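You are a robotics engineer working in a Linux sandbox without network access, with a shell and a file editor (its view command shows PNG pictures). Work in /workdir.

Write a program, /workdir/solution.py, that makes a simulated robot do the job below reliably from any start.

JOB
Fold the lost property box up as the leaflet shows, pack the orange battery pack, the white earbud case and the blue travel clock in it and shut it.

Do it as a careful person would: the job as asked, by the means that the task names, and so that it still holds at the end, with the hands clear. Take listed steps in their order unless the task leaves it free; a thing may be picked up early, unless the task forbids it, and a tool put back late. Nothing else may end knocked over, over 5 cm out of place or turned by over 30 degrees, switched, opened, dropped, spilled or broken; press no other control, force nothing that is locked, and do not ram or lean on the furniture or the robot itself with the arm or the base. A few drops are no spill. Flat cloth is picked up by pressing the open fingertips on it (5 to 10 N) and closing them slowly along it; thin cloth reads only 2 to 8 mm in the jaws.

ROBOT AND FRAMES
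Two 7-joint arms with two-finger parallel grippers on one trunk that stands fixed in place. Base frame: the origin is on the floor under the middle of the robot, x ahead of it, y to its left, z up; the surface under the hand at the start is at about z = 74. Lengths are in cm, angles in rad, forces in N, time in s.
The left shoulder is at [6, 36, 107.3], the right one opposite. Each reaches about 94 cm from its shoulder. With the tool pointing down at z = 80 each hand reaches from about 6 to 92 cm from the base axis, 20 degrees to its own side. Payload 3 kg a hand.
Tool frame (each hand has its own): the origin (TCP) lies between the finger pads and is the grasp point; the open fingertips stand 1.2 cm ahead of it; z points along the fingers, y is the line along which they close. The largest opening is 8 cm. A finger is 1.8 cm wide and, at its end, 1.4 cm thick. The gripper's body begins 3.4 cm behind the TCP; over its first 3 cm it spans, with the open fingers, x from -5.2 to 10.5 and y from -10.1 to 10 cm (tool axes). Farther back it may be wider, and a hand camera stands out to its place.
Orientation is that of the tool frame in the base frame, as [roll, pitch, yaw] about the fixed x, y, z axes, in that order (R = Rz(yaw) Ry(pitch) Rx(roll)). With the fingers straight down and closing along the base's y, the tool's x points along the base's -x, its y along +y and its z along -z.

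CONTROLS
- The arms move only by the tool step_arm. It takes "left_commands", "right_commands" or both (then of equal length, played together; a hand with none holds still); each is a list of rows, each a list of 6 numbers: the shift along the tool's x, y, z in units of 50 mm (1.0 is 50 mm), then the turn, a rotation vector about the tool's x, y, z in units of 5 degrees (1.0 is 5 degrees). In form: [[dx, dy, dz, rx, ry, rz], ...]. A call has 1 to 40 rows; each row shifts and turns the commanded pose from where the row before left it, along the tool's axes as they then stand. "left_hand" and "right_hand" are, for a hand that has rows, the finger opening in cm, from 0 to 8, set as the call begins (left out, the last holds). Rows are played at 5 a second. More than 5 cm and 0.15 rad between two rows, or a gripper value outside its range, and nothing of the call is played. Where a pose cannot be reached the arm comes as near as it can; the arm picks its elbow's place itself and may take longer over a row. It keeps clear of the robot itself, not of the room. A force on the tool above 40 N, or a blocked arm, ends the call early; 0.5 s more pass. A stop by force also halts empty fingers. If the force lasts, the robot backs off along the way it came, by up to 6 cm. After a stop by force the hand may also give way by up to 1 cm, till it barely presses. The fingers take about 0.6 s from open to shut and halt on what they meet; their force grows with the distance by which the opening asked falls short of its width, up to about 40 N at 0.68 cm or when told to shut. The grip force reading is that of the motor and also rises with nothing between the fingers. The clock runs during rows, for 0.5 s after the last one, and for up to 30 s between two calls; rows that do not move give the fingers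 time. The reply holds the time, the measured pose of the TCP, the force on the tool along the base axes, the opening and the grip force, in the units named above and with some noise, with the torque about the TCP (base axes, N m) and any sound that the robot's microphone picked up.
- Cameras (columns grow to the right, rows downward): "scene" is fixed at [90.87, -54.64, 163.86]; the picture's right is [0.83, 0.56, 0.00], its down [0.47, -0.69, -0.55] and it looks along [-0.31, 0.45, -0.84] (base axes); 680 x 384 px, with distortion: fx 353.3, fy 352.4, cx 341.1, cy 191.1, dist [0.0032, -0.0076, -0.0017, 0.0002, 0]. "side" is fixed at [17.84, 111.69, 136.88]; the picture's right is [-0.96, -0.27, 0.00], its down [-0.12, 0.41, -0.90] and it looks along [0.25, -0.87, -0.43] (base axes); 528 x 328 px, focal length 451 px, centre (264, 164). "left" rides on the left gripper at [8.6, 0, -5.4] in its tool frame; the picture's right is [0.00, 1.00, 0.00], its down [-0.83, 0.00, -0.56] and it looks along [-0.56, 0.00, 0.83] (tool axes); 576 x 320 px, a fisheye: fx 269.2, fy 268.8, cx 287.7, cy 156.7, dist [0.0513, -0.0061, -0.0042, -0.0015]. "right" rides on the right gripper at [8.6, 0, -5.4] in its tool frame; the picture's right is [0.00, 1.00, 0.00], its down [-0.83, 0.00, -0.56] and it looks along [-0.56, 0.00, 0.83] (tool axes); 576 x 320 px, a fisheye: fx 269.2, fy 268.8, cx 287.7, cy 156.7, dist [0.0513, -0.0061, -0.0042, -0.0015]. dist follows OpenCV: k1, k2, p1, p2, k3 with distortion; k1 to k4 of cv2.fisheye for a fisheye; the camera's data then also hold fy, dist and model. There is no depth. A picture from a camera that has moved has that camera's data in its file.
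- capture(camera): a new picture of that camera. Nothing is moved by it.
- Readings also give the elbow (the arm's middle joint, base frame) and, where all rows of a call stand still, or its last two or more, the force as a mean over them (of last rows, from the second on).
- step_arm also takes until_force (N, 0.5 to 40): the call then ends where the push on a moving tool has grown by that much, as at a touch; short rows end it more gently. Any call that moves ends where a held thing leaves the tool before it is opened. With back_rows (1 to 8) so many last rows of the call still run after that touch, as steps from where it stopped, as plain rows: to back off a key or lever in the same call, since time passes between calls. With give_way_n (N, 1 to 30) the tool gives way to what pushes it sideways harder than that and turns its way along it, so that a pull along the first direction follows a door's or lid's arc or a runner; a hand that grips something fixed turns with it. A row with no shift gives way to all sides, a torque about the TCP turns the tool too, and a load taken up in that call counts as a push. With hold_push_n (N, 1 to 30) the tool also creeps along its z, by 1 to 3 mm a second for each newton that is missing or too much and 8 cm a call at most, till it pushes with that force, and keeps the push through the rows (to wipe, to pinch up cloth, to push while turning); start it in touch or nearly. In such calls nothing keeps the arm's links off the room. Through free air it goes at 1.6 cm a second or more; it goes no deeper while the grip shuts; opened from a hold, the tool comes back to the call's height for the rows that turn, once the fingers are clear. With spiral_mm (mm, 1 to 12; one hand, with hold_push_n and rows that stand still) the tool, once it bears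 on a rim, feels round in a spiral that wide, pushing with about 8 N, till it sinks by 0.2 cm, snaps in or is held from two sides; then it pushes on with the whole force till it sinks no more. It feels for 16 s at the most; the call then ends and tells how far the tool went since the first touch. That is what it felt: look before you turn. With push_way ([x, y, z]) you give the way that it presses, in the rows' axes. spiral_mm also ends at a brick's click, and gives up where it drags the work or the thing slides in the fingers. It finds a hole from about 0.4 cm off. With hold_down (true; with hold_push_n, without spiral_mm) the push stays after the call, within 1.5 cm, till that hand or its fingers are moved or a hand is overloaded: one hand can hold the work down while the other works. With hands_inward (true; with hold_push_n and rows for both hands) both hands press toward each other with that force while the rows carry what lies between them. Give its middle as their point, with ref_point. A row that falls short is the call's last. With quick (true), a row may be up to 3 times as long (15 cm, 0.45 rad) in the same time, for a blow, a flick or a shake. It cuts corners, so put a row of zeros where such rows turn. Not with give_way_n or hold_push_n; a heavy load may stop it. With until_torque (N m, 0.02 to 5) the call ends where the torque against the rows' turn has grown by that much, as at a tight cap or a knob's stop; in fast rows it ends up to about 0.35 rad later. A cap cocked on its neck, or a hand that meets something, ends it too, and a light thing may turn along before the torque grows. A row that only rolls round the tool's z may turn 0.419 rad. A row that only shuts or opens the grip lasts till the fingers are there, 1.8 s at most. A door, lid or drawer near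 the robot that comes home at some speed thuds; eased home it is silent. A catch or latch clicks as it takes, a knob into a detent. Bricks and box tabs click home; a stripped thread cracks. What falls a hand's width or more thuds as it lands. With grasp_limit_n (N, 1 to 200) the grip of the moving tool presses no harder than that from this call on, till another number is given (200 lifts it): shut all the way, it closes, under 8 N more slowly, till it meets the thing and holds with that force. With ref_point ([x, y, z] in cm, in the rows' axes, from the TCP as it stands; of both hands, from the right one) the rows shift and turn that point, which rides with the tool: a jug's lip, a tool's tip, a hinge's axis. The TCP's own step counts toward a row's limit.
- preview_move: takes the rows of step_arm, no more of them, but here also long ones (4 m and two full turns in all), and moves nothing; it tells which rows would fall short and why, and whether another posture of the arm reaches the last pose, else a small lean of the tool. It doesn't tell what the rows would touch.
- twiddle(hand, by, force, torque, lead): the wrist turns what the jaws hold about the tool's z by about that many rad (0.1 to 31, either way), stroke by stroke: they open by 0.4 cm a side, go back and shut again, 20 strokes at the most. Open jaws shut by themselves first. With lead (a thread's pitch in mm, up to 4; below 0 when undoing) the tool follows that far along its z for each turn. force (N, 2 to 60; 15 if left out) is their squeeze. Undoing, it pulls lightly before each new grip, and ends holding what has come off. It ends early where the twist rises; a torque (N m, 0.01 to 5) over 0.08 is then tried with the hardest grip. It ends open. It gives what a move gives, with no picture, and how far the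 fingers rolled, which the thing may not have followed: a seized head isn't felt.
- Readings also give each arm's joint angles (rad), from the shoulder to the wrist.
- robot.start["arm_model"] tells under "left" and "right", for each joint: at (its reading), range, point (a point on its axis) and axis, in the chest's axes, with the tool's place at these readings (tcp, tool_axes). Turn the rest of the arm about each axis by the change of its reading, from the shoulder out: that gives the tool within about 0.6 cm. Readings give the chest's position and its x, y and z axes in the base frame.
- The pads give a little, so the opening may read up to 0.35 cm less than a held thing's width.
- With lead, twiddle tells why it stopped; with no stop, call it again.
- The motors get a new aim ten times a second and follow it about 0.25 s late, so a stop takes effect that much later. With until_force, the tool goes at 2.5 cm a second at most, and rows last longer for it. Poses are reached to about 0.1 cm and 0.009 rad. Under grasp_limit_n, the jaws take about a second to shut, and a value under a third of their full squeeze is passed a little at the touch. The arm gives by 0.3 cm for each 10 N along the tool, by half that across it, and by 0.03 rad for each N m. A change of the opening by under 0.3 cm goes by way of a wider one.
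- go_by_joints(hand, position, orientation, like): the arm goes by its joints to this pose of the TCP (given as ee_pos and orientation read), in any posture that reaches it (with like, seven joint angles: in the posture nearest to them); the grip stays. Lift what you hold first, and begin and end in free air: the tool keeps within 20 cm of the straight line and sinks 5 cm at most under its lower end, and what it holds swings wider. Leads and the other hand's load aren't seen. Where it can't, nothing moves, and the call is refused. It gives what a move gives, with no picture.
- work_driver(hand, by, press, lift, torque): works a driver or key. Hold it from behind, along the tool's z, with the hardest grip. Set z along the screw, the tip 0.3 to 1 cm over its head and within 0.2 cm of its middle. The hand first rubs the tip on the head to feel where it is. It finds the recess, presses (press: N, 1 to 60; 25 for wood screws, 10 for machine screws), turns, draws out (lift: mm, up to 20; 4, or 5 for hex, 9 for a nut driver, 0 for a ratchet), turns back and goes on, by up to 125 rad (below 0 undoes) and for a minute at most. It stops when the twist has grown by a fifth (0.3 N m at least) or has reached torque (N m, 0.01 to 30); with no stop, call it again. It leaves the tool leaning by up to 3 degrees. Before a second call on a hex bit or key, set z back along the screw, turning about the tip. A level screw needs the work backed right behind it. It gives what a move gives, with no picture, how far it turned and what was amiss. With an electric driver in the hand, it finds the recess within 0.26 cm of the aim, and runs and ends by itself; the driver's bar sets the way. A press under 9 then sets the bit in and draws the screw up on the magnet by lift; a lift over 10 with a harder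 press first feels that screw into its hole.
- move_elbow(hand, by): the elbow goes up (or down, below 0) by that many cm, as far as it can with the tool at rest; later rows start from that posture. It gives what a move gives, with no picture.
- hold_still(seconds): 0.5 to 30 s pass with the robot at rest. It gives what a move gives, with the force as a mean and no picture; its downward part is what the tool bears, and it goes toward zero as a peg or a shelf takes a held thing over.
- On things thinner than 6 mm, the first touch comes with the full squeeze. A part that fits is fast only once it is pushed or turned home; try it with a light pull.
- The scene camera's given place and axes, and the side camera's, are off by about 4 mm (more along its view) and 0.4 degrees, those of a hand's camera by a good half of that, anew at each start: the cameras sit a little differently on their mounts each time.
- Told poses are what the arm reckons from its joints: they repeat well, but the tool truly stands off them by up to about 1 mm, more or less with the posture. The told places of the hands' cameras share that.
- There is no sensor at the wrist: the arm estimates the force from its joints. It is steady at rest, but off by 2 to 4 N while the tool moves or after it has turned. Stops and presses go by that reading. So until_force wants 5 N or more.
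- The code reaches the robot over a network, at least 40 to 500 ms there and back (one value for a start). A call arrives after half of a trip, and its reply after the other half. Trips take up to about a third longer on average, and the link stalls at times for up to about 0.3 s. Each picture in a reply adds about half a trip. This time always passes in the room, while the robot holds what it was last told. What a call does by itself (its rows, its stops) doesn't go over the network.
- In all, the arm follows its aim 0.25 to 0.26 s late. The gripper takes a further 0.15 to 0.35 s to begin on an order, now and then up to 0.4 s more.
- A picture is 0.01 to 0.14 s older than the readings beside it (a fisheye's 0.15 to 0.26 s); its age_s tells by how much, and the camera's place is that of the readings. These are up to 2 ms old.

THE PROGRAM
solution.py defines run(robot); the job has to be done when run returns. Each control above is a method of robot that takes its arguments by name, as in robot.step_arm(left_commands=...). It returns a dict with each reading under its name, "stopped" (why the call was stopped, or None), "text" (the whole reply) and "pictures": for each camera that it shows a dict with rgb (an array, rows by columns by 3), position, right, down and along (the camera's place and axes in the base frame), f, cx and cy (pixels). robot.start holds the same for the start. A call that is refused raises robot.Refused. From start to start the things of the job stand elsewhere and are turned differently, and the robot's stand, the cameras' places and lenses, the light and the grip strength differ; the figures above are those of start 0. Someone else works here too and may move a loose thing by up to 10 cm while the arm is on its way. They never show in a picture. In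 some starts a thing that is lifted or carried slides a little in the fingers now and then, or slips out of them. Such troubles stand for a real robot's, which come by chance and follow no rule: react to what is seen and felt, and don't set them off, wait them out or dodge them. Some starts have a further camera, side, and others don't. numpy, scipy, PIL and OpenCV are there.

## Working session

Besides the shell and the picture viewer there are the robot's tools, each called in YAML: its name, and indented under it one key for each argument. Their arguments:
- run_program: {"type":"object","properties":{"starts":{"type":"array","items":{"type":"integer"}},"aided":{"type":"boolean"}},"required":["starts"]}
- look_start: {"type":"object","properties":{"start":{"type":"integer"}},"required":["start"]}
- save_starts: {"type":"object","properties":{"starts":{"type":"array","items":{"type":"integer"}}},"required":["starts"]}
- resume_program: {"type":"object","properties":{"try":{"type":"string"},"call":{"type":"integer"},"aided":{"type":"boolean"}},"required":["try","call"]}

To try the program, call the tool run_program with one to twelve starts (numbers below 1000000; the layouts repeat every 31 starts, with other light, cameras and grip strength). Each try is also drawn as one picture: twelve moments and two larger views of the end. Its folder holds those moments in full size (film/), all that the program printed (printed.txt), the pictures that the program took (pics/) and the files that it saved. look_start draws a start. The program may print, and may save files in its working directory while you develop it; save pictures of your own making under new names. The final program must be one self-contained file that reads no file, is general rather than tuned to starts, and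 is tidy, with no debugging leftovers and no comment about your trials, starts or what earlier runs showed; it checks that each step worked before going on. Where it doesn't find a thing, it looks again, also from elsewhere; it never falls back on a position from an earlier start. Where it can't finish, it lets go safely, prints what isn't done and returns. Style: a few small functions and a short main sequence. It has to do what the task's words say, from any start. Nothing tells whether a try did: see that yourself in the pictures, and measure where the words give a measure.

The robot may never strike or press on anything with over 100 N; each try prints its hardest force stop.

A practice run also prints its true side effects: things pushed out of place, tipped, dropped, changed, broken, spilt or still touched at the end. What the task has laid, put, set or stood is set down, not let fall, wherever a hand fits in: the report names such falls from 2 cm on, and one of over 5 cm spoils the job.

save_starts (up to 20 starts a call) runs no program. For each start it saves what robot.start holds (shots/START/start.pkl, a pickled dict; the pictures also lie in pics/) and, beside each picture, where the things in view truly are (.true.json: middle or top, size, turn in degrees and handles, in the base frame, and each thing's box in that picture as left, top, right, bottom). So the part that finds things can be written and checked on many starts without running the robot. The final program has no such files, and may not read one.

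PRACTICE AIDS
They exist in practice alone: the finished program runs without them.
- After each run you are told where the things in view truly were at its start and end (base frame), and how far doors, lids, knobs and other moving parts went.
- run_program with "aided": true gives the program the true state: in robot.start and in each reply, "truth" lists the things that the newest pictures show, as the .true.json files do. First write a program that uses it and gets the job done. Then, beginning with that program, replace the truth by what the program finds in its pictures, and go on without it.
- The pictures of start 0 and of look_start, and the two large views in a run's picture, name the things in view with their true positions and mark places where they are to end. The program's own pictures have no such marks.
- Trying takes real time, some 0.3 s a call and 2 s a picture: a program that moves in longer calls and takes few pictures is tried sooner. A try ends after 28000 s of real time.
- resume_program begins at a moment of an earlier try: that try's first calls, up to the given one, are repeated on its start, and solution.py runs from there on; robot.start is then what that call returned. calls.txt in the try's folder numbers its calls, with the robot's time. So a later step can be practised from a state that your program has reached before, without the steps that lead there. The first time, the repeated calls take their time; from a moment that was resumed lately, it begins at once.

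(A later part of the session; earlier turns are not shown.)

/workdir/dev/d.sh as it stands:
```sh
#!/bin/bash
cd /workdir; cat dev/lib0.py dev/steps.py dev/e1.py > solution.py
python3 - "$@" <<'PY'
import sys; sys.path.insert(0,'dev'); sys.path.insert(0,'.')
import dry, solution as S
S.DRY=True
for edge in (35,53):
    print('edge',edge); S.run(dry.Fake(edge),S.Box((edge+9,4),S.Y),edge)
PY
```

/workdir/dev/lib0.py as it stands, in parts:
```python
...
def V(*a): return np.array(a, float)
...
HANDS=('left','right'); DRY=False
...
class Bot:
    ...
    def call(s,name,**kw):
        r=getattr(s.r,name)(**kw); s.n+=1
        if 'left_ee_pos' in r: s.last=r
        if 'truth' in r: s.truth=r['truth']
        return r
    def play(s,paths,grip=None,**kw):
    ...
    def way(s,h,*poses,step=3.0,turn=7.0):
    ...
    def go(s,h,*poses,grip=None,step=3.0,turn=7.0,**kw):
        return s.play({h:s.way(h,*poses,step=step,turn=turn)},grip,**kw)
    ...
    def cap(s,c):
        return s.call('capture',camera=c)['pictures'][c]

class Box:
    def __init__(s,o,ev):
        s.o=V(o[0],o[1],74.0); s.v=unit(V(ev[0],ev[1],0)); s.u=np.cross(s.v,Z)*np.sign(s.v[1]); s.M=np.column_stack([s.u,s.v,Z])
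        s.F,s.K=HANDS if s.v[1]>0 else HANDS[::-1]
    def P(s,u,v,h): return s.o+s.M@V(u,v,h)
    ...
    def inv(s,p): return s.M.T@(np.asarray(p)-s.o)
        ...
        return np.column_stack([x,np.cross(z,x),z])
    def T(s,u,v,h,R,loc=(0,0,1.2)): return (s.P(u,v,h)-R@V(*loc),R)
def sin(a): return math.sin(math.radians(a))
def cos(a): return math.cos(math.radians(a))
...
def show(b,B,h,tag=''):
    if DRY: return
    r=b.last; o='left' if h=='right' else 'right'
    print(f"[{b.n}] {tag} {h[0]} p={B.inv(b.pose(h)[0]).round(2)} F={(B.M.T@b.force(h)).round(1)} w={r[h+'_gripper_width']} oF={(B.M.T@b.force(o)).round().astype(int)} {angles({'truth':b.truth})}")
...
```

```bash
cd /workdir; cat dev/dry.py; cat dev/cam.py; cat dev/mont.py; ls runs; ls start0/pics; head -60 runs/012_start0/printed.txt
```

```text
"""Fake robot: replays rows through IK and reports reach, joint margins and arm-arm clearance."""
import numpy as np, pickle, math
from scipy.spatial.transform import Rotation as Rot
S0=pickle.load(open('/workdir/shots/0/start.pkl','rb'))
CH=np.array([0,0,107.29])
class Arm:
    def __init__(s,h):
        m=S0['arm_model'][h]; s.at=np.array(m['at']); s.lim=np.array(m['range']); s.pt=np.array(m['point'])+CH
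        s.ax=np.array(m['axis']); s.ax/=np.linalg.norm(s.ax,axis=1)[:,None]
        s.tcp=np.array(m['tcp'])+CH; s.R0=Rot.from_matrix(np.array(m['tool_axes']).T).as_matrix(); s.q=s.at.copy()
        s.pref=np.array([0,0.2,0,2.0,0,0.9,0])
    def fk(s,q):
        R=np.eye(3); t=np.zeros(3); P=[];A=[]
        Rs=Rot.from_rotvec(s.ax*(q-s.at)[:,None]).as_matrix()
        for i in range(7):
            P.append(R@s.pt[i]+t); A.append(R@s.ax[i])
            t=t+R@(s.pt[i]-Rs[i]@s.pt[i]); R=R@Rs[i]
        return R@s.tcp+t,R@s.R0,np.array(P),np.array(A)
    def ik(s,p,R,iters=25):
        q=s.q.copy()
        for it in range(iters):
            x,Q,P,A=s.fk(q)
            e=np.r_[(p-x)/30,Rot.from_matrix(R@Q.T).as_rotvec()]
            if it>2 and np.linalg.norm(e)<5e-4: break
            J=np.vstack([np.cross(A,x-P).T/30,A.T])
            Ji=J.T@np.linalg.inv(J@J.T+1e-3*np.eye(6))
            lo=np.maximum(0,0.4-(q-s.lim[:,0])); hi=np.maximum(0,0.4-(s.lim[:,1]-q))
            g=(0.03*np.array([0,0,-q[2],0,-q[4],0,0])+0.5*(lo-hi)) if it<3 else np.zeros(7)
            q=np.clip(q+np.clip(Ji@e+(np.eye(7)-Ji@J)@g,-.3,.3),s.lim[:,0],s.lim[:,1])
        s.q=q; x,Q,P,A=s.fk(q); s.P=P
        return np.linalg.norm(p-x), np.linalg.norm(Rot.from_matrix(R@Q.T).as_rotvec())
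def boxes(w):
    return [((-3.2,-10.2,-12.6),(3.2,10.2,-4.6)),((-2.4,-10.2,-4.6),(2.4,10.2,-3.4)),((-5.6,-2.2,-9.5),(-2,2.2,-4.2)),((6.6,-1.5,-7.4),(10.6,1.5,-3.4)),((3,-.7,-11),(8,.7,-6.5)),
            ((-1,w/2,-3.4),(1,w/2+2,1.2)),((-1,-w/2-2,-3.4),(1,-w/2,1.2)),((-3.6,-9,-16),(3.6,9,-12))]
_c={}
def pts(w):
    w=round(w,1)
    if w not in _c:
        out=[]
        for lo,hi in boxes(w):
            g=[np.linspace(a,b,max(2,int((b-a)/1.3)+1)) for a,b in zip(lo,hi)]
            G=np.stack(np.meshgrid(*g),-1).reshape(-1,3); out.append(G[(np.isclose(G,lo)|np.isclose(G,hi)).any(1)])
        _c[w]=np.vstack(out)
    return _c[w]
def caps(a,p,R):
    z=R[:,2]
    return [(p-z*15,p-z*24,5.0),(p-z*20.7,a.P[4],5.8),(a.P[4],a.P[3],6.3),(a.P[3],a.P[0],7)]
def sdf(a,p,R,w,X):
    L=(X-p)@R; d=np.full(len(X),99.)
    for lo,hi in boxes(w):
        e=np.maximum(np.array(lo)-L,L-np.array(hi)); d=np.minimum(d,np.linalg.norm(np.maximum(e,0),axis=1)+np.minimum(e.max(1),0))
    for A,B,r in caps(a,p,R):
        t=np.clip((X-A)@(B-A)/((B-A)@(B-A)),0,1); d=np.minimum(d,np.linalg.norm(X-A-t[:,None]*(B-A),axis=1)-r)
    return d
class Refused(Exception): pass
class Fake:
    Refused=Refused
    def __init__(s,edge=45,start=None,near=1.5,verbose=True):
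        st=start or S0
        s.arm={h:Arm(h) for h in ('left','right')}; s.edge=edge; s.n=0; s.near=near; s.tag=''
        s.p={h:(np.array(st[h+'_ee_pos']),Rot.from_euler('xyz',st[h+'_orientation']).as_matrix()) for h in s.arm}
        s.w={h:8.0 for h in s.arm}
        for h in s.arm: s.arm[h].ik(*s.p[h])
        s.start=s.reply()
    def reply(s,stopped=None):
        r={'stopped':stopped,'text':'','pictures':{},'truth':[]}
        for h,(p,R) in s.p.items():
            r.update({h+'_ee_pos':list(p),h+'_orientation':list(Rot.from_matrix(R).as_euler('xyz')),h+'_wrist_force':[0,0,0],h+'_wrist_torque':[0,0,0],h+'_gripper_width':s.w[h],h+'_grasp_force':0,h+'_joint angles':list(s.arm[h].q)})
        return r
    def clearance(s):
        d=99
        for h,o in (('left','right'),('right','left')):
            p,R=s.p[h]
            d=min(d,sdf(s.arm[o],*s.p[o],s.w[o],pts(s.w[h])@R.T+p).min())
            for A,B,r in caps(s.arm[h],p,R):
                d=min(d,sdf(s.arm[o],*s.p[o],s.w[o],A+np.linspace(0,1,12)[:,None]*(B-A)).min()-r)
        return d
    def hold_still(s,**k): s.n+=1; return s.reply()
    def capture(s,camera): s.n+=1; return {'pictures':{camera:None},'stopped':None,'text':''}
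    def step_arm(s,**k):
        import traceback
        s.n+=1; rows={h:k[h+'_commands'] for h in s.arm if h+'_commands' in k}
        for h in rows:
            if h+'_hand' in k: s.w[h]=k[h+'_hand']
        n=len(next(iter(rows.values()))); assert n<=40
        worst={'clear':99,'reach':0,'lim':9,'low':99}; info={}; stopped=None
        for i in range(n):
            for h in rows:
                r=np.array(rows[h][i]); p,R=s.p[h]
                if np.linalg.norm(r[:3])>1.0001 or np.linalg.norm(r[3:])*math.radians(5)>0.15: raise Refused(f'row {i} too long {r.round(2)}')
                p,R=p+R@r[:3]*5,R@Rot.from_rotvec(r[3:]*math.radians(5)).as_matrix()
                X=pts(s.w[h])@R.T+p; on=X[:,0]>s.edge
                low=X[on,2].min()-74 if on.any() else 99
                if 'hold_push_n' in k and low<2: p=p-np.array([0,0,low-0.2])
                if 'until_force' in k and low<0: p=p-np.array([0,0,low]); stopped='touch'; low=0
                s.p[h]=(p,R); e,a=s.arm[h].ik(p,R); q=s.arm[h].q
                m=np.minimum(q-s.arm[h].lim[:,0],s.arm[h].lim[:,1]-q); m[3]=min(m[3],q[3]-0.5)
                if e+10*a>worst['reach']: worst['reach']=e+10*a; info['reach']=(h,i)
                if m.min()<worst['lim']: worst['lim']=m.min(); info['lim']=(h,i,f'q{m.argmin()+1}={q[m.argmin()]:.2f}')
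                if low<worst['low']: worst['low']=low; info['low']=(h,i)
            c=s.clearance()
            if c<worst['clear']: worst['clear']=c; info['clear']=i
            if stopped: break
        msg=[f'{k}={worst[k]:.2f}{info[k] if isinstance(info[k],tuple) else (info[k],)}/{n}' for k,bad in (('clear',worst['clear']<s.near),('reach',worst['reach']>0.15),('lim',worst['lim']<0.12),('low',worst['low']<-0.6)) if bad]
        if msg:
            where=[f'{f.name}:{f.lineno}' for f in traceback.extract_stack()[:-1] if f.name not in ('call','play','go','<module>','_play','move')][-2:]
            print(f'DRY[{s.n}]',*where,*msg)
        return s.reply(stopped)
import numpy as np, cv2, json
def load(path):
    c=json.load(open(path.replace('.png','.json')))
    c={k:(np.array(v) if isinstance(v,list) else v) for k,v in c.items()}
    c['rgb']=cv2.imread(path)[:,:,::-1].copy(); return c
def project(c,P):
    d=np.asarray(P,float)-c['position']
    x,y,z=d@c['right'],d@c['down'],d@c['along']
    k=c.get('dist'); m=c.get('model')
    if m=='fisheye':
        r=np.hypot(x,y)+1e-9; t=np.arctan2(r,z); t2=t*t
        s=t*(1+t2*(k[0]+t2*(k[1]+t2*(k[2]+t2*k[3]))))/r
        u,v=x*s,y*s; ok=t<1.2
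    else:
        ok=z>1; zz=np.where(ok,z,1); u,v=x/zz,y/zz
        if k is not None:
            r2=u*u+v*v; ok=ok&(r2<2); s=1+r2*(k[0]+r2*(k[1]+r2*k[4]))
            u,v=u*s+2*k[2]*u*v+k[3]*(r2+2*u*u), v*s+k[2]*(r2+2*v*v)+2*k[3]*u*v
    U=np.where(ok,c['cx']+c['f']*u,-1e4); W=np.where(ok,c['cy']+c.get('fy',c['f'])*v,-1e4)
    return np.stack([U,W],-1)
def ortho(c,o,ex,ey,xr,yr,res):
    xs=np.arange(xr[0],xr[1],1/res); ys=np.arange(yr[0],yr[1],1/res)
    P=np.asarray(o)+xs[None,:,None]*ex+ys[:,None,None]*ey
    uv=project(c,P).astype(np.float32)
    return cv2.remap(c['rgb'],uv[...,0],uv[...,1],cv2.INTER_CUBIC)
import sys,glob,cv2,numpy as np
# usage: mont.py rundir pattern cols scale [x0 y0 x1 y1]
d,pat,cols,sc=sys.argv[1],sys.argv[2],int(sys.argv[3]),float(sys.argv[4])
if not d.startswith('runs'): d=sorted(glob.glob(f'runs/{d}*'))[-1] if d!='last' else sorted(glob.glob('runs/*'))[-1]
fs=[]
for p in pat.split(','): fs+=[f for f in sorted(glob.glob(f'{d}/{p}.png')) if '000_' not in f]
ims=[]
for f in fs:
    im=cv2.imread(f)
    if len(sys.argv)>5:
        x0,y0,x1,y1=map(int,sys.argv[5:9]); im=im[y0:y1,x0:x1]
    im=np.clip(im*min(2.0,230/np.percentile(im,98)),0,255).astype(np.uint8)
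    im=cv2.resize(im,None,fx=sc,fy=sc,interpolation=cv2.INTER_CUBIC)
    cv2.putText(im,f.split('/')[-1][:-4],(3,14),0,.5,(0,255,255),1); ims.append(im)
H=max(i.shape[0] for i in ims); W=max(i.shape[1] for i in ims)
ims=[cv2.copyMakeBorder(i,0,H-i.shape[0],0,W-i.shape[1],0) for i in ims]
while len(ims)%cols: ims.append(ims[0]*0)
out=np.vstack([np.hstack(ims[i:i+cols]) for i in range(0,len(ims),cols)])
cv2.imwrite('tmp/a.png',out); print(d,len(fs),out.shape)
003_start0
004_start0
005_start0
006_start0
007_start0
008_start0
009_start0
010_start0
011_start0
012_start0
000_left.json
000_left.png
000_right.json
000_right.png
000_scene.json
000_scene.png
000_side.json
000_side.png
  !![3] stopped in row 10 (left hand): the force on the tool passed its limit at 40 N (the readings are from after the stop); the commanded pose is now the measured one
[3] dragged l p=[ 1.59 15.45  1.43] F=[-2.3 -0.1  4.3] w=0.0 oF=[ 1 -1  1] box=48.1,5.0,-172
  !![7] stopped in row 11 (left hand): the force on the tool passed its limit at 40 N (the readings are from after the stop); the commanded pose is now the measured one
[7] dragged l p=[ 0.39 11.66  1.44] F=[-0.1  0.7 -0.8] w=0.0 oF=[ 0 -2  1] box=45.9,1.5,-177
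[11] dragged l p=[ 0.18 11.19  1.41] F=[ 2.   5.8 10.4] w=0.0 oF=[ 6  3 12] box=45.4,0.7,-179
[18] pressed l p=[-15.57   4.05   0.11] F=[-5.5  3.3 -0.4] w=0.0 oF=[ 1 -4 18] box=45.4,0.7,-180
[19] lifted l p=[-14.3    4.02   3.58] F=[-2.7  1.9 -4.2] w=0.0 oF=[ 1 -4 18] S-=41 box=45.5,0.7,-180
[20] free l p=[-16.57   7.43   2.14] F=[-0.  -0.4 -2.5] w=0.0 oF=[-2 -2 18] S-=16 box=45.5,0.7,-180
[22] 100 0s l p=[-10.15   7.48   5.03] F=[-3.1  0.5 -1.2] w=0.0 oF=[-1 -3 19] S-=92 box=45.7,0.7,180
[23]    free l p=[-16.54   7.46   3.19] F=[-1.5  0.8 -2. ] w=0.0 oF=[ 1 -3 17] S-=45 box=45.7,0.7,180
[24] 100 0s l p=[-10.06   7.51   5.09] F=[-3.8  0.  -2.1] w=0.0 oF=[ 3 -2 18] S-=94 box=45.7,0.7,180
[25]    free l p=[-16.52   7.46   3.25] F=[-1.5  1.3 -1. ] w=0.0 oF=[ 2 -3 20] S-=48 box=45.7,0.7,180
[27] 100 5s l p=[-10.03   7.51   5.06] F=[-1.6  1.5 -1. ] w=0.0 oF=[ 3 -2 19] S-=94 box=45.7,0.8,180
[28]    free l p=[-16.5    7.47   3.21] F=[-0.3 -0.3 -1.9] w=0.0 oF=[ 3 -1 19] S-=54 box=45.7,0.8,180
[30] 100 25s l p=[-10.01   7.52   5.1 ] F=[-3.2 -0.4 -1.3] w=0.0 oF=[ 4 -1 18] S-=94 box=45.7,0.8,179
[31]    free l p=[-16.42   7.46   3.27] F=[-0.9  1.  -1.2] w=0.0 oF=[ 2  1 18] S-=54 box=45.7,0.8,179
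[32]    later l p=[-16.41   7.46   3.26] F=[-1.   1.8 -1.3] w=0.0 oF=[ 2  1 18] S-=54 box=45.7,0.8,179
[40] pressed l p=[15.76  3.08  1.23] F=[9.  0.3 2.5] w=0.0 oF=[-3 -4 17] S-=54 box=45.7,0.8,180
[41] lifted l p=[14.39  3.09  4.65] F=[3.6 1.1 1.7] w=0.0 oF=[-3 -4 16] S+=40 S-=54 box=45.6,0.9,180
[42] free l p=[16.56  7.54  2.16] F=[-0.9  1.3  2.2] w=0.0 oF=[-3 -3 18] S+=14 S-=54 box=45.6,0.9,180
[44] 120 0s l p=[8.84 7.39 4.72] F=[2.2 0.5 3. ] w=0.0 oF=[-1 -2 17] S+=118 S-=54 box=45.6,0.9,180
[45]    free l p=[16.61  7.5   3.23] F=[-0.5  0.4  1.3] w=0.0 oF=[-2 -2 17] S+=59 S-=54 box=45.6,0.9,180
[46] 135 0s l p=[7.96 7.48 4.12] F=[-0.1 -0.8  1. ] w=0.0 oF=[-2 -1 18] S+=133 S-=54 box=45.6,1.0,180
[47]    free l p=[16.64  7.55  3.28] F=[-0.7 -0.   0.9] w=0.0 oF=[-3 -1 18] S+=68 S-=54 box=45.6,1.0,180
[48] 150 0s l p=[7.51 7.45 3.64] F=[4.8 1.2 7.6] w=0.0 oF=[-3  0 16] Eb+=-8 Ef+=-7 S+=143 S-=54 box=45.6,1.0,180
[49]    free l p=[16.61  7.5   3.29] F=[-1.3  0.1  0.5] w=0.0 oF=[-4  3 18] S+=74 S-=54 box=45.6,1.0,180
[50] 165 0s l p=[7.19 7.47 3.25] F=[ 3.6  2.4 18.1] w=0.0 oF=[-2  0 17] Eb+=-24 Ef+=-22 S+=150 S-=54 box=45.6,1.0,180
[51]    free l p=[16.53  7.53  3.24] F=[-1.4 -1.1  0.7] w=0.0 oF=[-2  1 20] Eb+=-13 Ef+=-7 S+=81 S-=54 box=45.6,1.0,180
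  !! short left [-0.3  0.  -1.3]
[52] 175 0s l p=[7.01 7.47 2.89] F=[ 0.2  3.2 26.4] w=0.0 oF=[ 1  0 17] Eb+=-43 Ef+=-38 S+=156 S-=54 box=45.6,1.0,180
  !![53] stopped in row 3 (left hand): the force on the tool passed its limit at 44 N (the readings are from after the stop); the commanded pose is now the measured one
[53]    free l p=[7.01 7.28 2.85] F=[0.2 1.7 6.9] w=0.0 oF=[2 3 4] Eb+=-54 Ef+=-51 S+=156 S-=54 box=45.6,1.1,-180
[55] 175 10s l p=[7.06 7.44 2.5 ] F=[ 1.2  2.6 26.8] w=0.0 oF=[1 2 3] Eb+=-68 Ef+=-52 S+=160 S-=54 box=45.6,1.2,-179
[56]    free l p=[16.51  7.48  2.88] F=[-0.3  0.9  2. ] w=0.0 oF=[ 0 -1  4] Eb+=-37 Ef+=-27 S+=95 S-=54 box=45.5,1.2,-179
[57]    later l p=[16.51  7.47  2.89] F=[0.8 1.2 1.8] w=0.0 oF=[1 1 5] Eb+=-37 Ef+=-27 S+=95 S-=54 box=45.5,1.2,-179
```

View /workdir/start0/pics/000_scene.png

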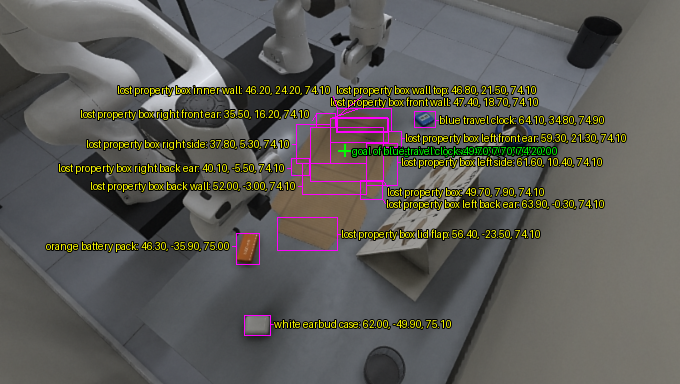

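```bash
cd /workdir; ls -t tmp | head -40; ls runs/003_start0 runs/003_start0/pics runs/012_start0 runs/012_start0/film; nproc; free -g; python3 -c "import mujoco; print(mujoco.__version__)"; pip list 2>/dev/null | head -50; cat shots/0/pics/*scene.true.json | head -c 3500
```

```text
a.png
m.py
all2.png
all1.png
all0.png
s0_right.png
s0_left.png
s0_side.png
s0_scene.png
runs/003_start0:
calls.txt
film
film.png
pics
printed.txt
solution.py

runs/003_start0/pics:
000_left.json
000_left.png
000_right.json
000_right.png
000_scene.json
000_scene.png
000_side.json
000_side.png
003_left.json
003_left.png
006_left.json
006_left.png
008_left.json
008_left.png
010_left.json
010_left.png
013_left.json
013_left.png
015_left.json
015_left.png
017_left.json
017_left.png
020_left.json
020_left.png

runs/012_start0:
calls.txt
film
film.png
pics
printed.txt
solution.py

runs/012_start0/film:
00_0s.png
01_13s.png
02_25s.png
03_40s.png
04_52s.png
05_66s.png
06_96s.png
07_127s.png
08_144s.png
09_163s.png
10_189s.png
11_218s.png
2
               total        used        free      shared  buff/cache   available
Mem:               3           0           3           0           0           3
Swap:              0           0           0
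3.10.0
{"time_s": 0.0, "things": [{"name": "lost property box", "centre": [49.7, 7.9, 74.1], "size": [19.2, 16.9, 0.2], "yaw": -168.0, "tilt": 0, "foot_top_z": [74.0, 74.2], "box": [310, 127, 383, 181]}, {"name": "orange battery pack", "centre": [46.3, -35.9, 75.0], "size": [8.2, 4.2, 2.0], "yaw": 118.0, "tilt": 0, "foot_top_z": [74.0, 76.0], "box": [236, 233, 259, 264]}, {"name": "lost property box inside", "top": [49.7, 7.7, 74.2], "size": [16.6, 13.6], "yaw": -168.0}, {"name": "white earbud case", "centre": [62.0, -49.9, 75.1], "size": [5.8, 4.4, 2.2], "yaw": -145.0, "tilt": 0, "foot_top_z": [74.0, 76.2], "box": [244, 315, 270, 335]}, {"name": "blue travel clock", "centre": [64.1, 34.8, 74.9], "size": [5.2, 5.2, 1.8], "yaw": 67.0, "tilt": 0, "foot_top_z": [74.0, 75.8], "box": [414, 111, 435, 127]}, {"name": "lost property box front wall", "centre": [47.4, 18.7, 74.1], "moves": "turns", "axis": [0.98, 0.21, 0.0], "pivot": [47.9, 16.1, 74.1], "now": -0.0, "shut_open": [90.0, 0.0], "box": [330, 118, 388, 142]}, {"name": "lost property box wall top", "centre": [46.8, 21.5, 74.1], "moves": "turns", "axis": [0.98, 0.21, 0.0], "pivot": [46.8, 21.2, 74.1], "now": -0.0, "shut_open": [90.0, 0.0], "box": [336, 117, 387, 132]}, {"name": "lost property box inner wall", "centre": [46.2, 24.2, 74.1], "handles": [[45.8, 25.9, 74.1]], "moves": "turns", "axis": [0.98, 0.21, 0.0], "pivot": [46.7, 21.7, 74.1], "now": -0.0, "shut_open": [90.0, 0.0], "box": [337, 108, 391, 131]}, {"name": "lost property box left front ear", "centre": [59.3, 21.3, 74.1], "handles": [[57.8, 23.3, 74.1]], "moves": "turns", "axis": [0.98, 0.21, 0.0], "pivot": [60.0, 18.5, 74.1], "now": -0.0, "shut_open": [90.0, 0.0], "box": [383, 131, 401, 147]}, {"name": "lost property box right front ear", "centre": [35.5, 16.2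, 74.1], "handles": [[35.4, 18.5, 74.1]], "moves": "turns", "axis": [0.98, 0.21, 0.0], "pivot": [36.0, 13.3, 74.1], "now": -0.0, "shut_open": [90.0, 0.0], "box": [316, 113, 335, 127]}, {"name": "lost property box left side", "centre": [61.6, 10.4, 74.1], "moves": "turns", "axis": [0.21, -0.98, 0.0], "pivot": [59.1, 9.9, 74.1], "now": 0.0, "shut_open": [90.0, 0.0], "box": [366, 143, 397, 185]}, {"name": "lost property box right side", "centre": [37.8, 5.3, 74.1], "moves": "turns", "axis": [-0.21, 0.98, 0.0], "pivot": [40.3, 5.8, 74.1], "now": 0.0, "shut_open": [90.0, 0.0], "box": [296, 124, 330, 163]}, {"name": "lost property box lid flap", "centre": [56.4, -23.5, 74.1], "handles": [[56.8, -25.0, 74.1]], "moves": "turns", "axis": [-0.98, -0.21, 0.0], "pivot": [56.0, -21.3, 74.1], "now": 0.0, "shut_open": [90.0, 0.0], "box": [277, 217, 337, 250]}, {"name": "lost property box back wall", "centre": [52.0, -3.0, 74.1], "moves": "turns", "axis": [-0.98, -0.21, 0.0], "pivot": [51.5, -0.4, 74.1], "now": -0.0, "shut_open": [90.0, 0.0], "box": [302, 163, 366, 194]}, {"name": "lost property box left back ear", "centre": [63.9, -0.3, 74.1], "handles": [[63.3, -2.6, 74.1]], "moves": "turns", "axis": [-0.98, -0.21, 0.0], "pivot": [63.4, 2.4, 74.1], "now": 0.0, "shut_open": [90.0, 0.0], "box": [360, 180, 382, 199]}, {"name": "lost property box right back ear", "centre": [40.1, -5.5, 74.1], "handles": [[41.0, -7.4, 74.1]], "moves": "turns", "axis": [-0.98, -0.21, 0.0], "pivot": [39.5, -2.8, 74.1], "now": 0.0, "shut_open": [90.0, 0.0], "box": [291, 158, 309, 175]}]}
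```

```bash
cd /workdir; python3 dev/mont.py 003 'pics/*_left' 3 1.0; cat runs/003_start0/solution.py | tail -30
```

```text
runs/003_start0 8 (960, 1728, 3)
            r=s.call('step_arm',**a,**kw)
            if r['stopped']: print('STOPPED',r['stopped']); break
        return r
    def go(s,h,p,R=None,grip=None,step=3.0,turn=7.0,**kw):
        a=s.pose(h)
        return s.play(h,s.line(a,(np.asarray(p,float),a[1] if R is None else R),step,turn),grip,**kw)
    def cap(s,c):
        return s.r.capture(camera=c)['pictures'][c]
def run(robot):
    import os
    print(os.getcwd(), os.listdir('.'), os.path.exists('/workdir/dev'))
    print([m for m in dir(robot) if not m.startswith('_')])
    b=Bot(robot)
    print(robot.start.get('truth'))
    t=time.time()
    r=b.go('right',[45,-45,103]); print(r['text'], list(r['pictures']), time.time()-t)
    Rl=rot(Y,34)@DOWN   # camera straight down
    for y in (18,4,-12):
        R=Rl
        p=V(50,y,100)-R@V(8.6,0,-5.4)
        t=time.time()
        r=b.go('left',p,R); print(r['stopped'],r['left_ee_pos'],p,time.time()-t)
        t=time.time()
        b.cap('left'); print(time.time()-t)
    R=rot(Y,-22)@DOWN
    for (x,y,z) in ((55,0,100),(66,12,102),(66,-8,102),(61,-8,92),(61,12,92)):
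        p=V(x,y,z)-R@V(8.6,0,-5.4)
        r=b.go('left',p,R); print(r['stopped'],r['left_ee_pos'],p)
        b.cap('left')
    print(r['text'])
```

View /workdir/tmp/a.png

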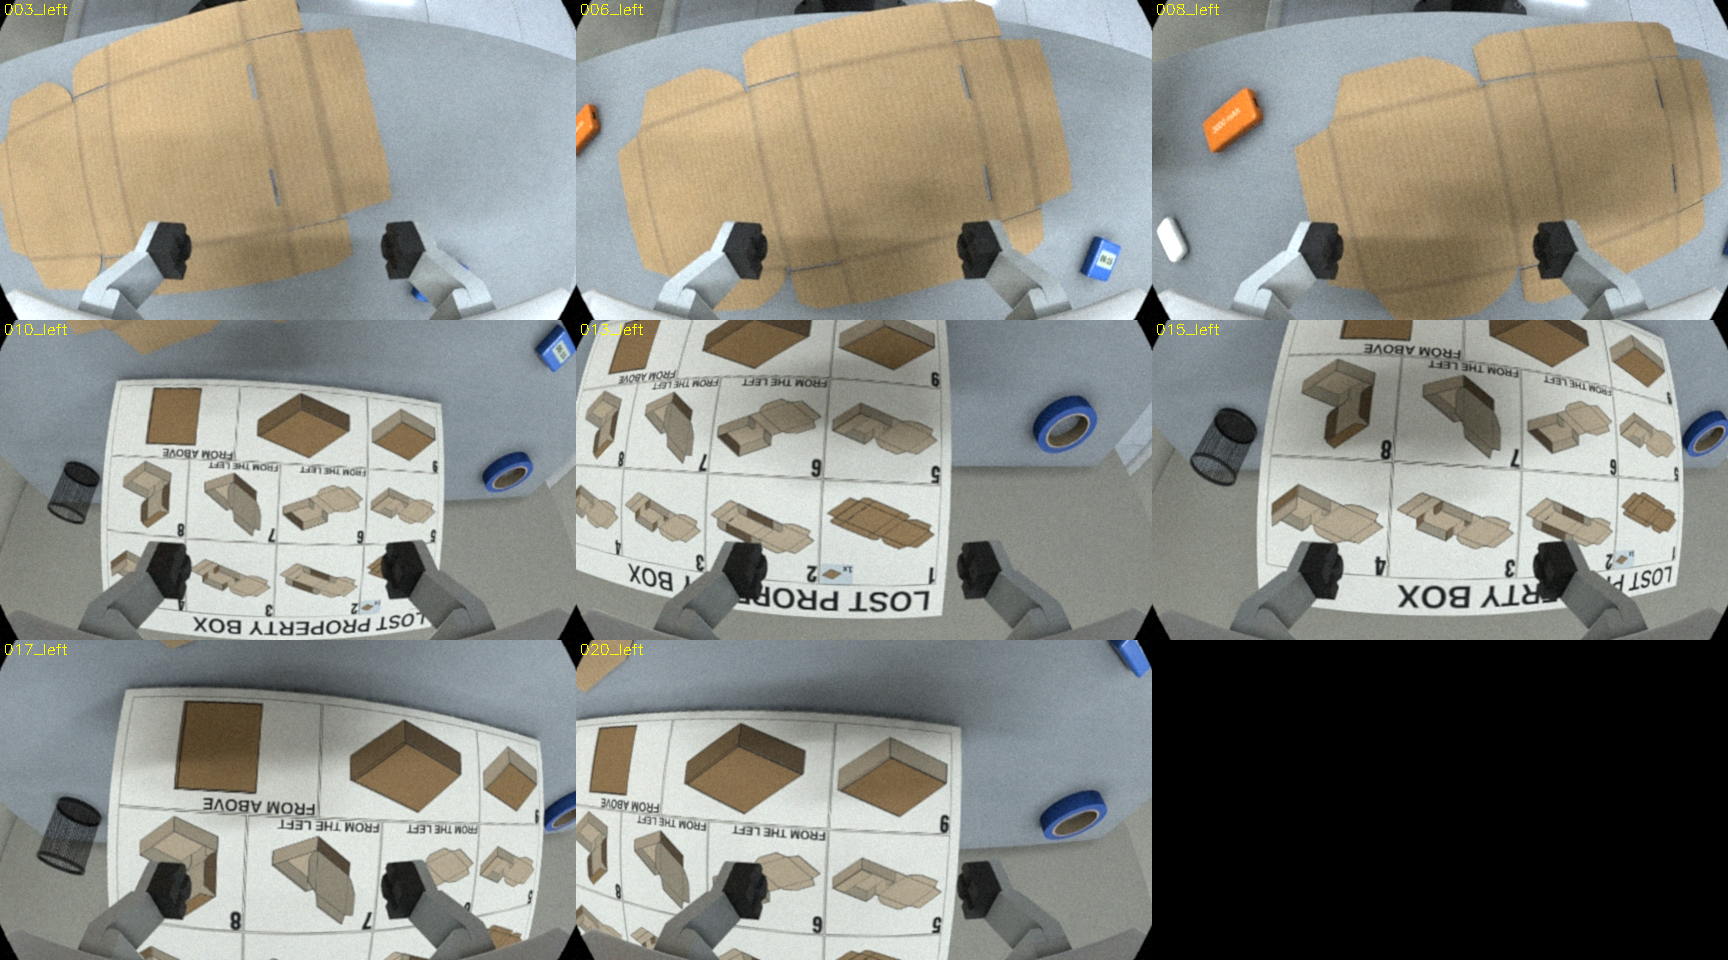

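```bash
cd /workdir
python3 - <<'EOF'
import re
s=open('dev/lib0.py').read()
s=s.replace("        s.F,s.K=HANDS if s.v[1]>0 else HANDS[::-1]","        s.F,s.K=HANDS if s.v[1]>0 else HANDS[::-1]; s.m=np.sign(s.v[1])")
s=s.replace("return (s.P(u,v,h)-R@V(*loc),R)","return (s.P(u,v,h)-R@(V(*loc)*V(1,s.m,1)),R)")
open('dev/lib0.py','w').write(s)
EOF
cat > dev/steps.py <<'EOF'
def tbox(b):
    if DRY: return b.B
    for c in (None,'scene','side'):
        if c: b.cap(c)
        t={x['name'][18:]:x for x in b.truth if x['name'].startswith('lost')}
        if '' in t: break
    c=V(*t['']['centre']); a=math.radians(t['']['yaw']); ev=V(math.sin(a),-math.cos(a),0)
    if 'left front ear' in t and 'right front ear' in t and 0: pass
    for n in ('lid','lid flap'):
        if n in t and abs(t[n]['pivot'][2]-74.1)<0.3: ev=c-V(*t[n]['pivot'])
    return Box(c,ev)
def still(b,h,n): return [b.cmd[h]]*n
def touch(b,h,depth=1.5,force=6):
    return b.go(h,b.cmd[h][0]-Z*depth,step=0.25,until_force=force)
def hold(b,B,h,u,v,R,w,force=20):
    b.go(h,B.T(u,v,9,R),grip=w)
    b.go(h,B.T(u,v,1.0,R))
    b.play({h:still(b,h,4)},hold_push_n=force,hold_down=True)
def raised(b,h,height=9):
    p,R=b.cmd[h]; return (V(p[0],p[1],max(p[2],74+height)),R)
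def rest(b,B,hands=None):
    hands=hands or HANDS
    b.play({h:b.way(h,raised(b,h),B.T(0,27 if h==B.F else -27,14,B.R())) for h in hands})
def drag(b,B,T):
    spots={B.F:(0,11),B.K:(0,-22)}
    b.play({h:b.way(h,B.T(*s,6,B.R()),B.T(*s,0.8,B.R())) for h,s in spots.items()},grip=0)
    a0=math.atan2(B.v[1],B.v[0]); a1=math.atan2(T.v[1],T.v[0])
    n=int(max(np.linalg.norm(B.P(*s,0)-T.P(*s,0)) for s in spots.values())/0.8)+2
    paths={h:[] for h in spots}
    b.play({h:b.way(h,B.T(*s,-0.1,B.R()),step=0.1) for h,s in spots.items()})
    for k in list(np.linspace(0,1,n)):
        a=a0+(a1-a0)*k; C=Box(B.o+(T.o-B.o)*k,(math.cos(a),math.sin(a)))
        for h,s in spots.items(): paths[h].append(C.T(*s,-0.1,C.R()))
    b.play(paths); show(b,T,'left','dragged')
    b.play({h:b.way(h,b.cmd[h][0]+Z*3) for h in spots})
    b.B=T
def side(b,B,s,over=148):
    F,K=B.F,B.K
    hold(b,B,K,-7*s,-5.5,B.R(270,lu=12*s,lv=-8),0)
    R=B.R(lu=1 if s>0 else -5); loc=(s*0.9,0,1.2); v=3
    P=lambda u,h,v,R=R: B.T(s*u,v,h,R,loc)
    b.go(F,P(15.8 if s>0 else 5,14,11),P(15.8,9,9),P(15.8,8,v),P(15.8,0.8,v),grip=0)
    if s>0:
        touch(b,F); h0=B.inv(b.cmd[F][0]+R@loc)[2]
    else: h0=-0.8
    b.go(F,P(15.8,h0-0.15,v),P(14.4,h0-0.15,v),step=0.25); show(b,B,F,'pressed')
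    b.play({F:[P(9.6+4.8*cos(t),h0+5.2*sin(t),v) for t in np.arange(5,41,5)]}); show(b,B,F,'lifted')
    b.go(F,P(15.6,3,v),P(15.6,0.6,7)); show(b,B,F,'free')
    v=7
    R2=B.R(lu=s*10)
    arc=lambda t,r=4.0: P(9.6+r*cos(t)+0.1*sin(t),0.1+r*sin(t)-0.1*cos(t),v,R2)
    b.go(F,*[P(9.6+5.2*cos(t),max(0.8,5.2*sin(t)-1.3),v,R2) for t in np.arange(25,86,7.5)])
    b.go(F,*[arc(t) for t in np.linspace(90,over,9)],step=1.0)
    b.call('hold_still',seconds=5); show(b,B,F,'over')
    b.go(F,*[arc(t) for t in np.linspace(over,70,7)],P(13.5,4.2,v,R2),P(13.5,9,v),step=1.5); show(b,B,F,'   free')
    b.play({F:b.way(F,P(10,9,14)),K:b.way(K,raised(b,K))})
def ear(b,B,h,su,sv,over=140):
    def xy(t,n,a=4.0):
        return su*(9.6-a*sin(t)+n*cos(t)), sv*(8.23+a*cos(t)+n*sin(t))
    R=B.R(cam=180-50*su*sv)
    sup=lambda t: 0.1+0.9*abs(cos(t-130))+1.4*abs(sin(t-130))
    b.go(h,B.T(*xy(0,3.8),9,R),B.T(*xy(0,3.8),1.3,R),grip=0)
    b.go(h,*[B.T(*xy(t,sup(t)),1.3,R) for t in np.linspace(0,over,13)],step=1.2)
    b.call('hold_still',seconds=5); show(b,B,h,'ear over')
    b.go(h,*[B.T(*xy(t,sup(t)+0.3),1.3,R) for t in np.linspace(over,55,7)],step=1.5)
    b.go(h,raised(b,h)); show(b,B,h,'   free')
def ears(b,B,sv):
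    h,o=(B.F,B.K) if sv>0 else (B.K,B.F)
    hold(b,B,o,0,-19 if sv>0 else 16.5,B.R(270 if sv>0 else 90),5)
    for su in (1,-1): ear(b,B,h,su,sv)
    b.play({o:b.way(o,raised(b,o)),h:b.way(h,B.T(0,sv*17,9,B.R(180-sv*90)))})
EOF
cat > dev/e1.py <<'EOF'
def run(robot,B=None,edge=36):
    b=Bot(robot); b.B=B; B=tbox(b)
    T=Box((edge+9,0.45*(edge-35)*np.sign(B.v[1])),Y*np.sign(B.v[1]))
    for i in range(3):
        drag(b,B,T); B=tbox(b)
    rest(b,B)
    side(b,B,-1); B=tbox(b)
    side(b,B,1); B=tbox(b)
    b.cap('side'); b.cap('scene')
    ears(b,B,1); B=tbox(b)
    ears(b,B,-1); B=tbox(b)
    b.cap('side'); b.cap('scene')
EOF
dev/d.sh
```

```text
edge 35
DRY[17] run:180 side:144 lim=0.11('left', 14, 'q4=2.93')/25
DRY[22] run:180 side:155 clear=0.44(8,)/9
DRY[24] run:180 side:157 clear=0.44(0,)/17
DRY[35] run:181 side:155 clear=0.44(8,)/9
DRY[37] run:181 side:157 clear=0.44(0,)/17
edge 53
DRY[22] run:180 side:155 clear=0.44(8,)/9
DRY[24] run:180 side:157 clear=0.44(0,)/17
DRY[35] run:181 side:155 clear=0.44(8,)/9
DRY[37] run:181 side:157 clear=0.44(0,)/17
```

```bash
cd /workdir; sed -i 's/hold(b,B,K,-7\*s,-5.5,B.R(270,lu=12\*s,lv=-8),0)/hold(b,B,K,-7*s,-5.7,B.R(270,lu=12*s,lv=-11),0)/; s/^    v=7$/    v=7.5/; s/P(15.6,0.6,7))/P(15.6,0.6,7.5))/' dev/steps.py; dev/d.sh
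```

```text
edge 35
DRY[17] run:180 side:144 lim=0.11('left', 14, 'q4=2.93')/25
edge 53
```

run_program:
  starts: [0]
  aided: true

```text
start 0: the program ran to its end; ended at 196 s after 70 calls; force stops 2, the hardest at 40 N; side effects: none; picture: runs/013_start0/film.png
truly, at the start (base frame, cm): lost property box middle [49.7, 7.9, 74.1], turned -168.0 degrees; orange battery pack middle [46.3, -35.9, 75.0], turned 118.0 degrees; lost property box inside top [49.7, 7.7, 74.2], turned -168.0 degrees; white earbud case middle [62.0, -49.9, 75.1], turned -145.0 degrees; blue travel clock middle [64.1, 34.8, 74.9], turned 67.0 degrees; lost property box front wall middle [47.4, 18.7, 74.1], turned to -0.0 degrees (shut 90.0, open 0.0); lost property box wall top middle [46.8, 21.5, 74.1], turned to -0.0 degrees (shut 90.0, open 0.0); lost property box inner wall middle [46.2, 24.2, 74.1], turned to -0.0 degrees (shut 90.0, open 0.0); lost property box left front ear middle [59.3, 21.3, 74.1], turned to -0.0 degrees (shut 90.0, open 0.0); lost property box right front ear middle [35.5, 16.2, 74.1], turned to -0.0 degrees (shut 90.0, open 0.0); lost property box left side middle [61.6, 10.4, 74.1], turned to 0.0 degrees (shut 90.0, open 0.0); lost property box right side middle [37.8, 5.3, 74.1], turned to 0.0 degrees (shut 90.0, open 0.0); lost property box lid flap middle [56.4, -23.5, 74.1], turned to 0.0 degrees (shut 90.0, open 0.0); lost property box back wall middle [52.0, -3.0, 74.1], turned to -0.0 degrees (shut 90.0, open 0.0); lost property box left back ear middle [63.9, -0.3, 74.1], turned to 0.0 degrees (shut 90.0, open 0.0); lost property box right back ear middle [40.1, -5.5, 74.1], turned to 0.0 degrees (shut 90.0, open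 0.0)
truly, at the end (base frame, cm): lost property box middle [57.7, 1.0, 74.1], turned 176.0 degrees; orange battery pack middle [45.9, -39.6, 75.0], turned 129.0 degrees; lost property box inside top [57.7, 0.9, 74.2], turned 176.0 degrees; white earbud case middle [62.0, -49.9, 75.1], turned -145.0 degrees; blue travel clock middle [64.1, 34.8, 74.9], turned 67.0 degrees; lost property box right front ear middle [49.0, 12.7, 76.7], turned to 9.1 degrees (shut 90.0, open 0.0); lost property box wall top middle [58.7, 14.8, 74.1], turned to -0.1 degrees (shut 90.0, open 0.0); lost property box front wall middle [58.5, 12.0, 74.1], turned to -0.0 degrees (shut 90.0, open 0.0); lost property box inner wall middle [58.9, 17.6, 74.1], turned to 0.1 degrees (shut 90.0, open 0.0); lost property box right lid wing middle [44.8, -20.3, 74.1], turned to 0.4 degrees (shut 90.0, open 0.0); lost property box right back ear middle [47.3, -9.3, 76.7], turned to 6.3 degrees (shut 90.0, open 0.0); lost property box lid middle [56.1, -20.7, 74.1], turned to 0.0 degrees (shut 90.0, open 0.0); lost property box back wall middle [56.9, -10.1, 74.1], turned to 0.0 degrees (shut 90.0, open 0.0); lost property box right side middle [47.8, 1.7, 76.7], turned to 81.4 degrees (shut 90.0, open 0.0); lost property box left front ear middle [70.7, 11.2, 74.4], turned to -0.0 degrees (shut 90.0, open 0.0); lost property box lid flap middle [55.4, -31.0, 74.1], turned to 0.2 degrees (shut 90.0, open 0.0)
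truly, parts that move: lost property box front wall turns from 90 (shut) to 0 (open) degrees: -0 at the start, -0.4 to 0.1 on the way, -0 at the end; lost property box wall top turns from 90 (shut) to 0 (open) degrees: -0 at the start, -0.3 to 0.7 on the way, -0.1 at the end; lost property box inner wall turns from 90 (shut) to 0 (open) degrees: -0 at the start, -0 to 1.2 on the way, 0.1 at the end; lost property box left front ear turns from 90 (shut) to 0 (open) degrees: -0 at the start, -0 to 0.1 on the way, -0 at the end; lost property box right front ear turns from 90 (shut) to 0 (open) degrees: -0 at the start, -4.3 to 16.9 on the way, 9.1 at the end; lost property box left side turns from 90 (shut) to 0 (open) degrees: 0 at the start, 0 to 5.8 on the way, 5.8 at the end; lost property box right side turns from 90 (shut) to 0 (open) degrees: 0 at the start, -0.1 to 139.7 on the way, 81.4 at the end; lost property box lid flap turns from 90 (shut) to 0 (open) degrees: 0 at the start, 0 to 0.3 on the way, 0.2 at the end
[3] dragged l p=[ 0.04 11.09  1.43] F=[0.9 6.6 8. ] w=0.0 oF=[ 2  2 10] box=45.8,1.0,-176
[7] dragged l p=[ 0.04 11.11  1.42] F=[-0.3  4.3  4.9] w=0.0 oF=[4 0 6] box=45.4,0.6,-178
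[11] dragged l p=[ 0.05 11.08  1.41] F=[0.6 2.3 5. ] w=0.0 oF=[ 5 -2  8] box=45.2,0.5,-179
[18] pressed l p=[-15.58   2.99   0.19] F=[-3.6  1.6 -2.6] w=0.0 oF=[-3 -5 20] box=45.3,0.6,-179
[19] lifted l p=[-14.5    3.03   3.6 ] F=[-3.9  0.5 -2.7] w=0.0 oF=[-4 -1 19] S-=37 box=45.4,0.6,-179
[20] free l p=[-16.62   7.49   1.76] F=[-0.1  0.1  0.2] w=0.0 oF=[-5 -2 18] S-=13 box=45.4,0.7,-179
[23] over l p=[-7.39  7.47  3.46] F=[-1.7  0.3  1.6] w=0.0 oF=[-2 -3 20] Eb-=-4 Ef-=-4 S-=140 box=45.7,0.8,179
[24]    free l p=[-14.59   7.49  10.14] F=[-0.9  0.7 -1.3] w=0.0 oF=[ 1 -3 19] S-=81 box=45.7,0.8,179
[31] pressed l p=[15.63  3.09  1.23] F=[7.5 1.5 0.6] w=0.0 oF=[-7 -3 21] S-=81 box=45.6,0.9,179
[32] lifted l p=[14.19  3.05  4.58] F=[ 0.4 -0.8 -0.2] w=0.0 oF=[-6 -3 21] S+=6 S-=81 box=45.5,0.9,180
[33] free l p=[16.53  7.58  1.73] F=[0.4 0.1 1.4] w=0.0 oF=[-5 -2 20] S+=6 S-=81 box=45.5,0.9,180
[36] over l p=[7.33 7.52 3.32] F=[ 0.8 -0.4 -0.1] w=0.0 oF=[-3 -3 21] S+=6 S-=81 box=45.5,0.9,180
[37]    free l p=[14.47  7.51 10.16] F=[ 1.6 -0.4 -1.1] w=0.0 oF=[-6 -2 22] S+=6 S-=81 box=45.5,0.9,180
[46] ear over l p=[6.11 6.   2.52] F=[2.  1.1 0.6] w=0.0 oF=[-3 -3 20] S+=6 box=45.5,0.9,180
[48]    free l p=[ 7.51 12.24  9.02] F=[2.2 0.6 0.2] w=0.0 oF=[-5 -3 20] box=45.5,0.9,180
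  !![50] stopped in row 11 (left hand): the force on the tool passed its limit at 40 N (the readings are from after the stop); the commanded pose is now the measured one
[51] ear over l p=[-6.02 11.45  2.81] F=[-1.8 -0.3 -0.4] w=0.0 oF=[1 2 4] Ef-=17 S-=88 box=49.3,-0.8,172
[53]    free l p=[-7.52 12.18  9.02] F=[-0.5  0.  -2. ] w=0.0 oF=[1 1 2] Ef-=14 S-=81 box=51.4,-1.2,168
[60] ear over r p=[ 6.58 -6.39  2.48] F=[0.7 0.4 1.4] w=0.0 oF=[-3  2 19] Ef-=14 S+=6 box=51.4,-1.2,168
[62]    free r p=[  7.93 -12.55   9.05] F=[0.5 1.9 0.5] w=0.0 oF=[-4  2 21] Ef-=14 S+=6 box=51.4,-1.2,168
  !![64] stopped in row 6 (left hand): the force on the tool passed its limit at 40 N (the readings are from after the stop); the commanded pose is now the measured one
[65] ear over r p=[ -9.08 -12.96   2.51] F=[ 0.8 -1.5 -2.4] w=0.0 oF=[2 0 1] Eb-=10 Ef-=13 S+=6 S-=90 box=53.2,-1.1,171
[67]    free r p=[ -7.48 -12.09   9.04] F=[ 0.2 -0.1 -3.3] w=0.0 oF=[2 1 1] Eb-=6 Ef-=9 S+=6 S-=81 box=57.7,1.0,176
```

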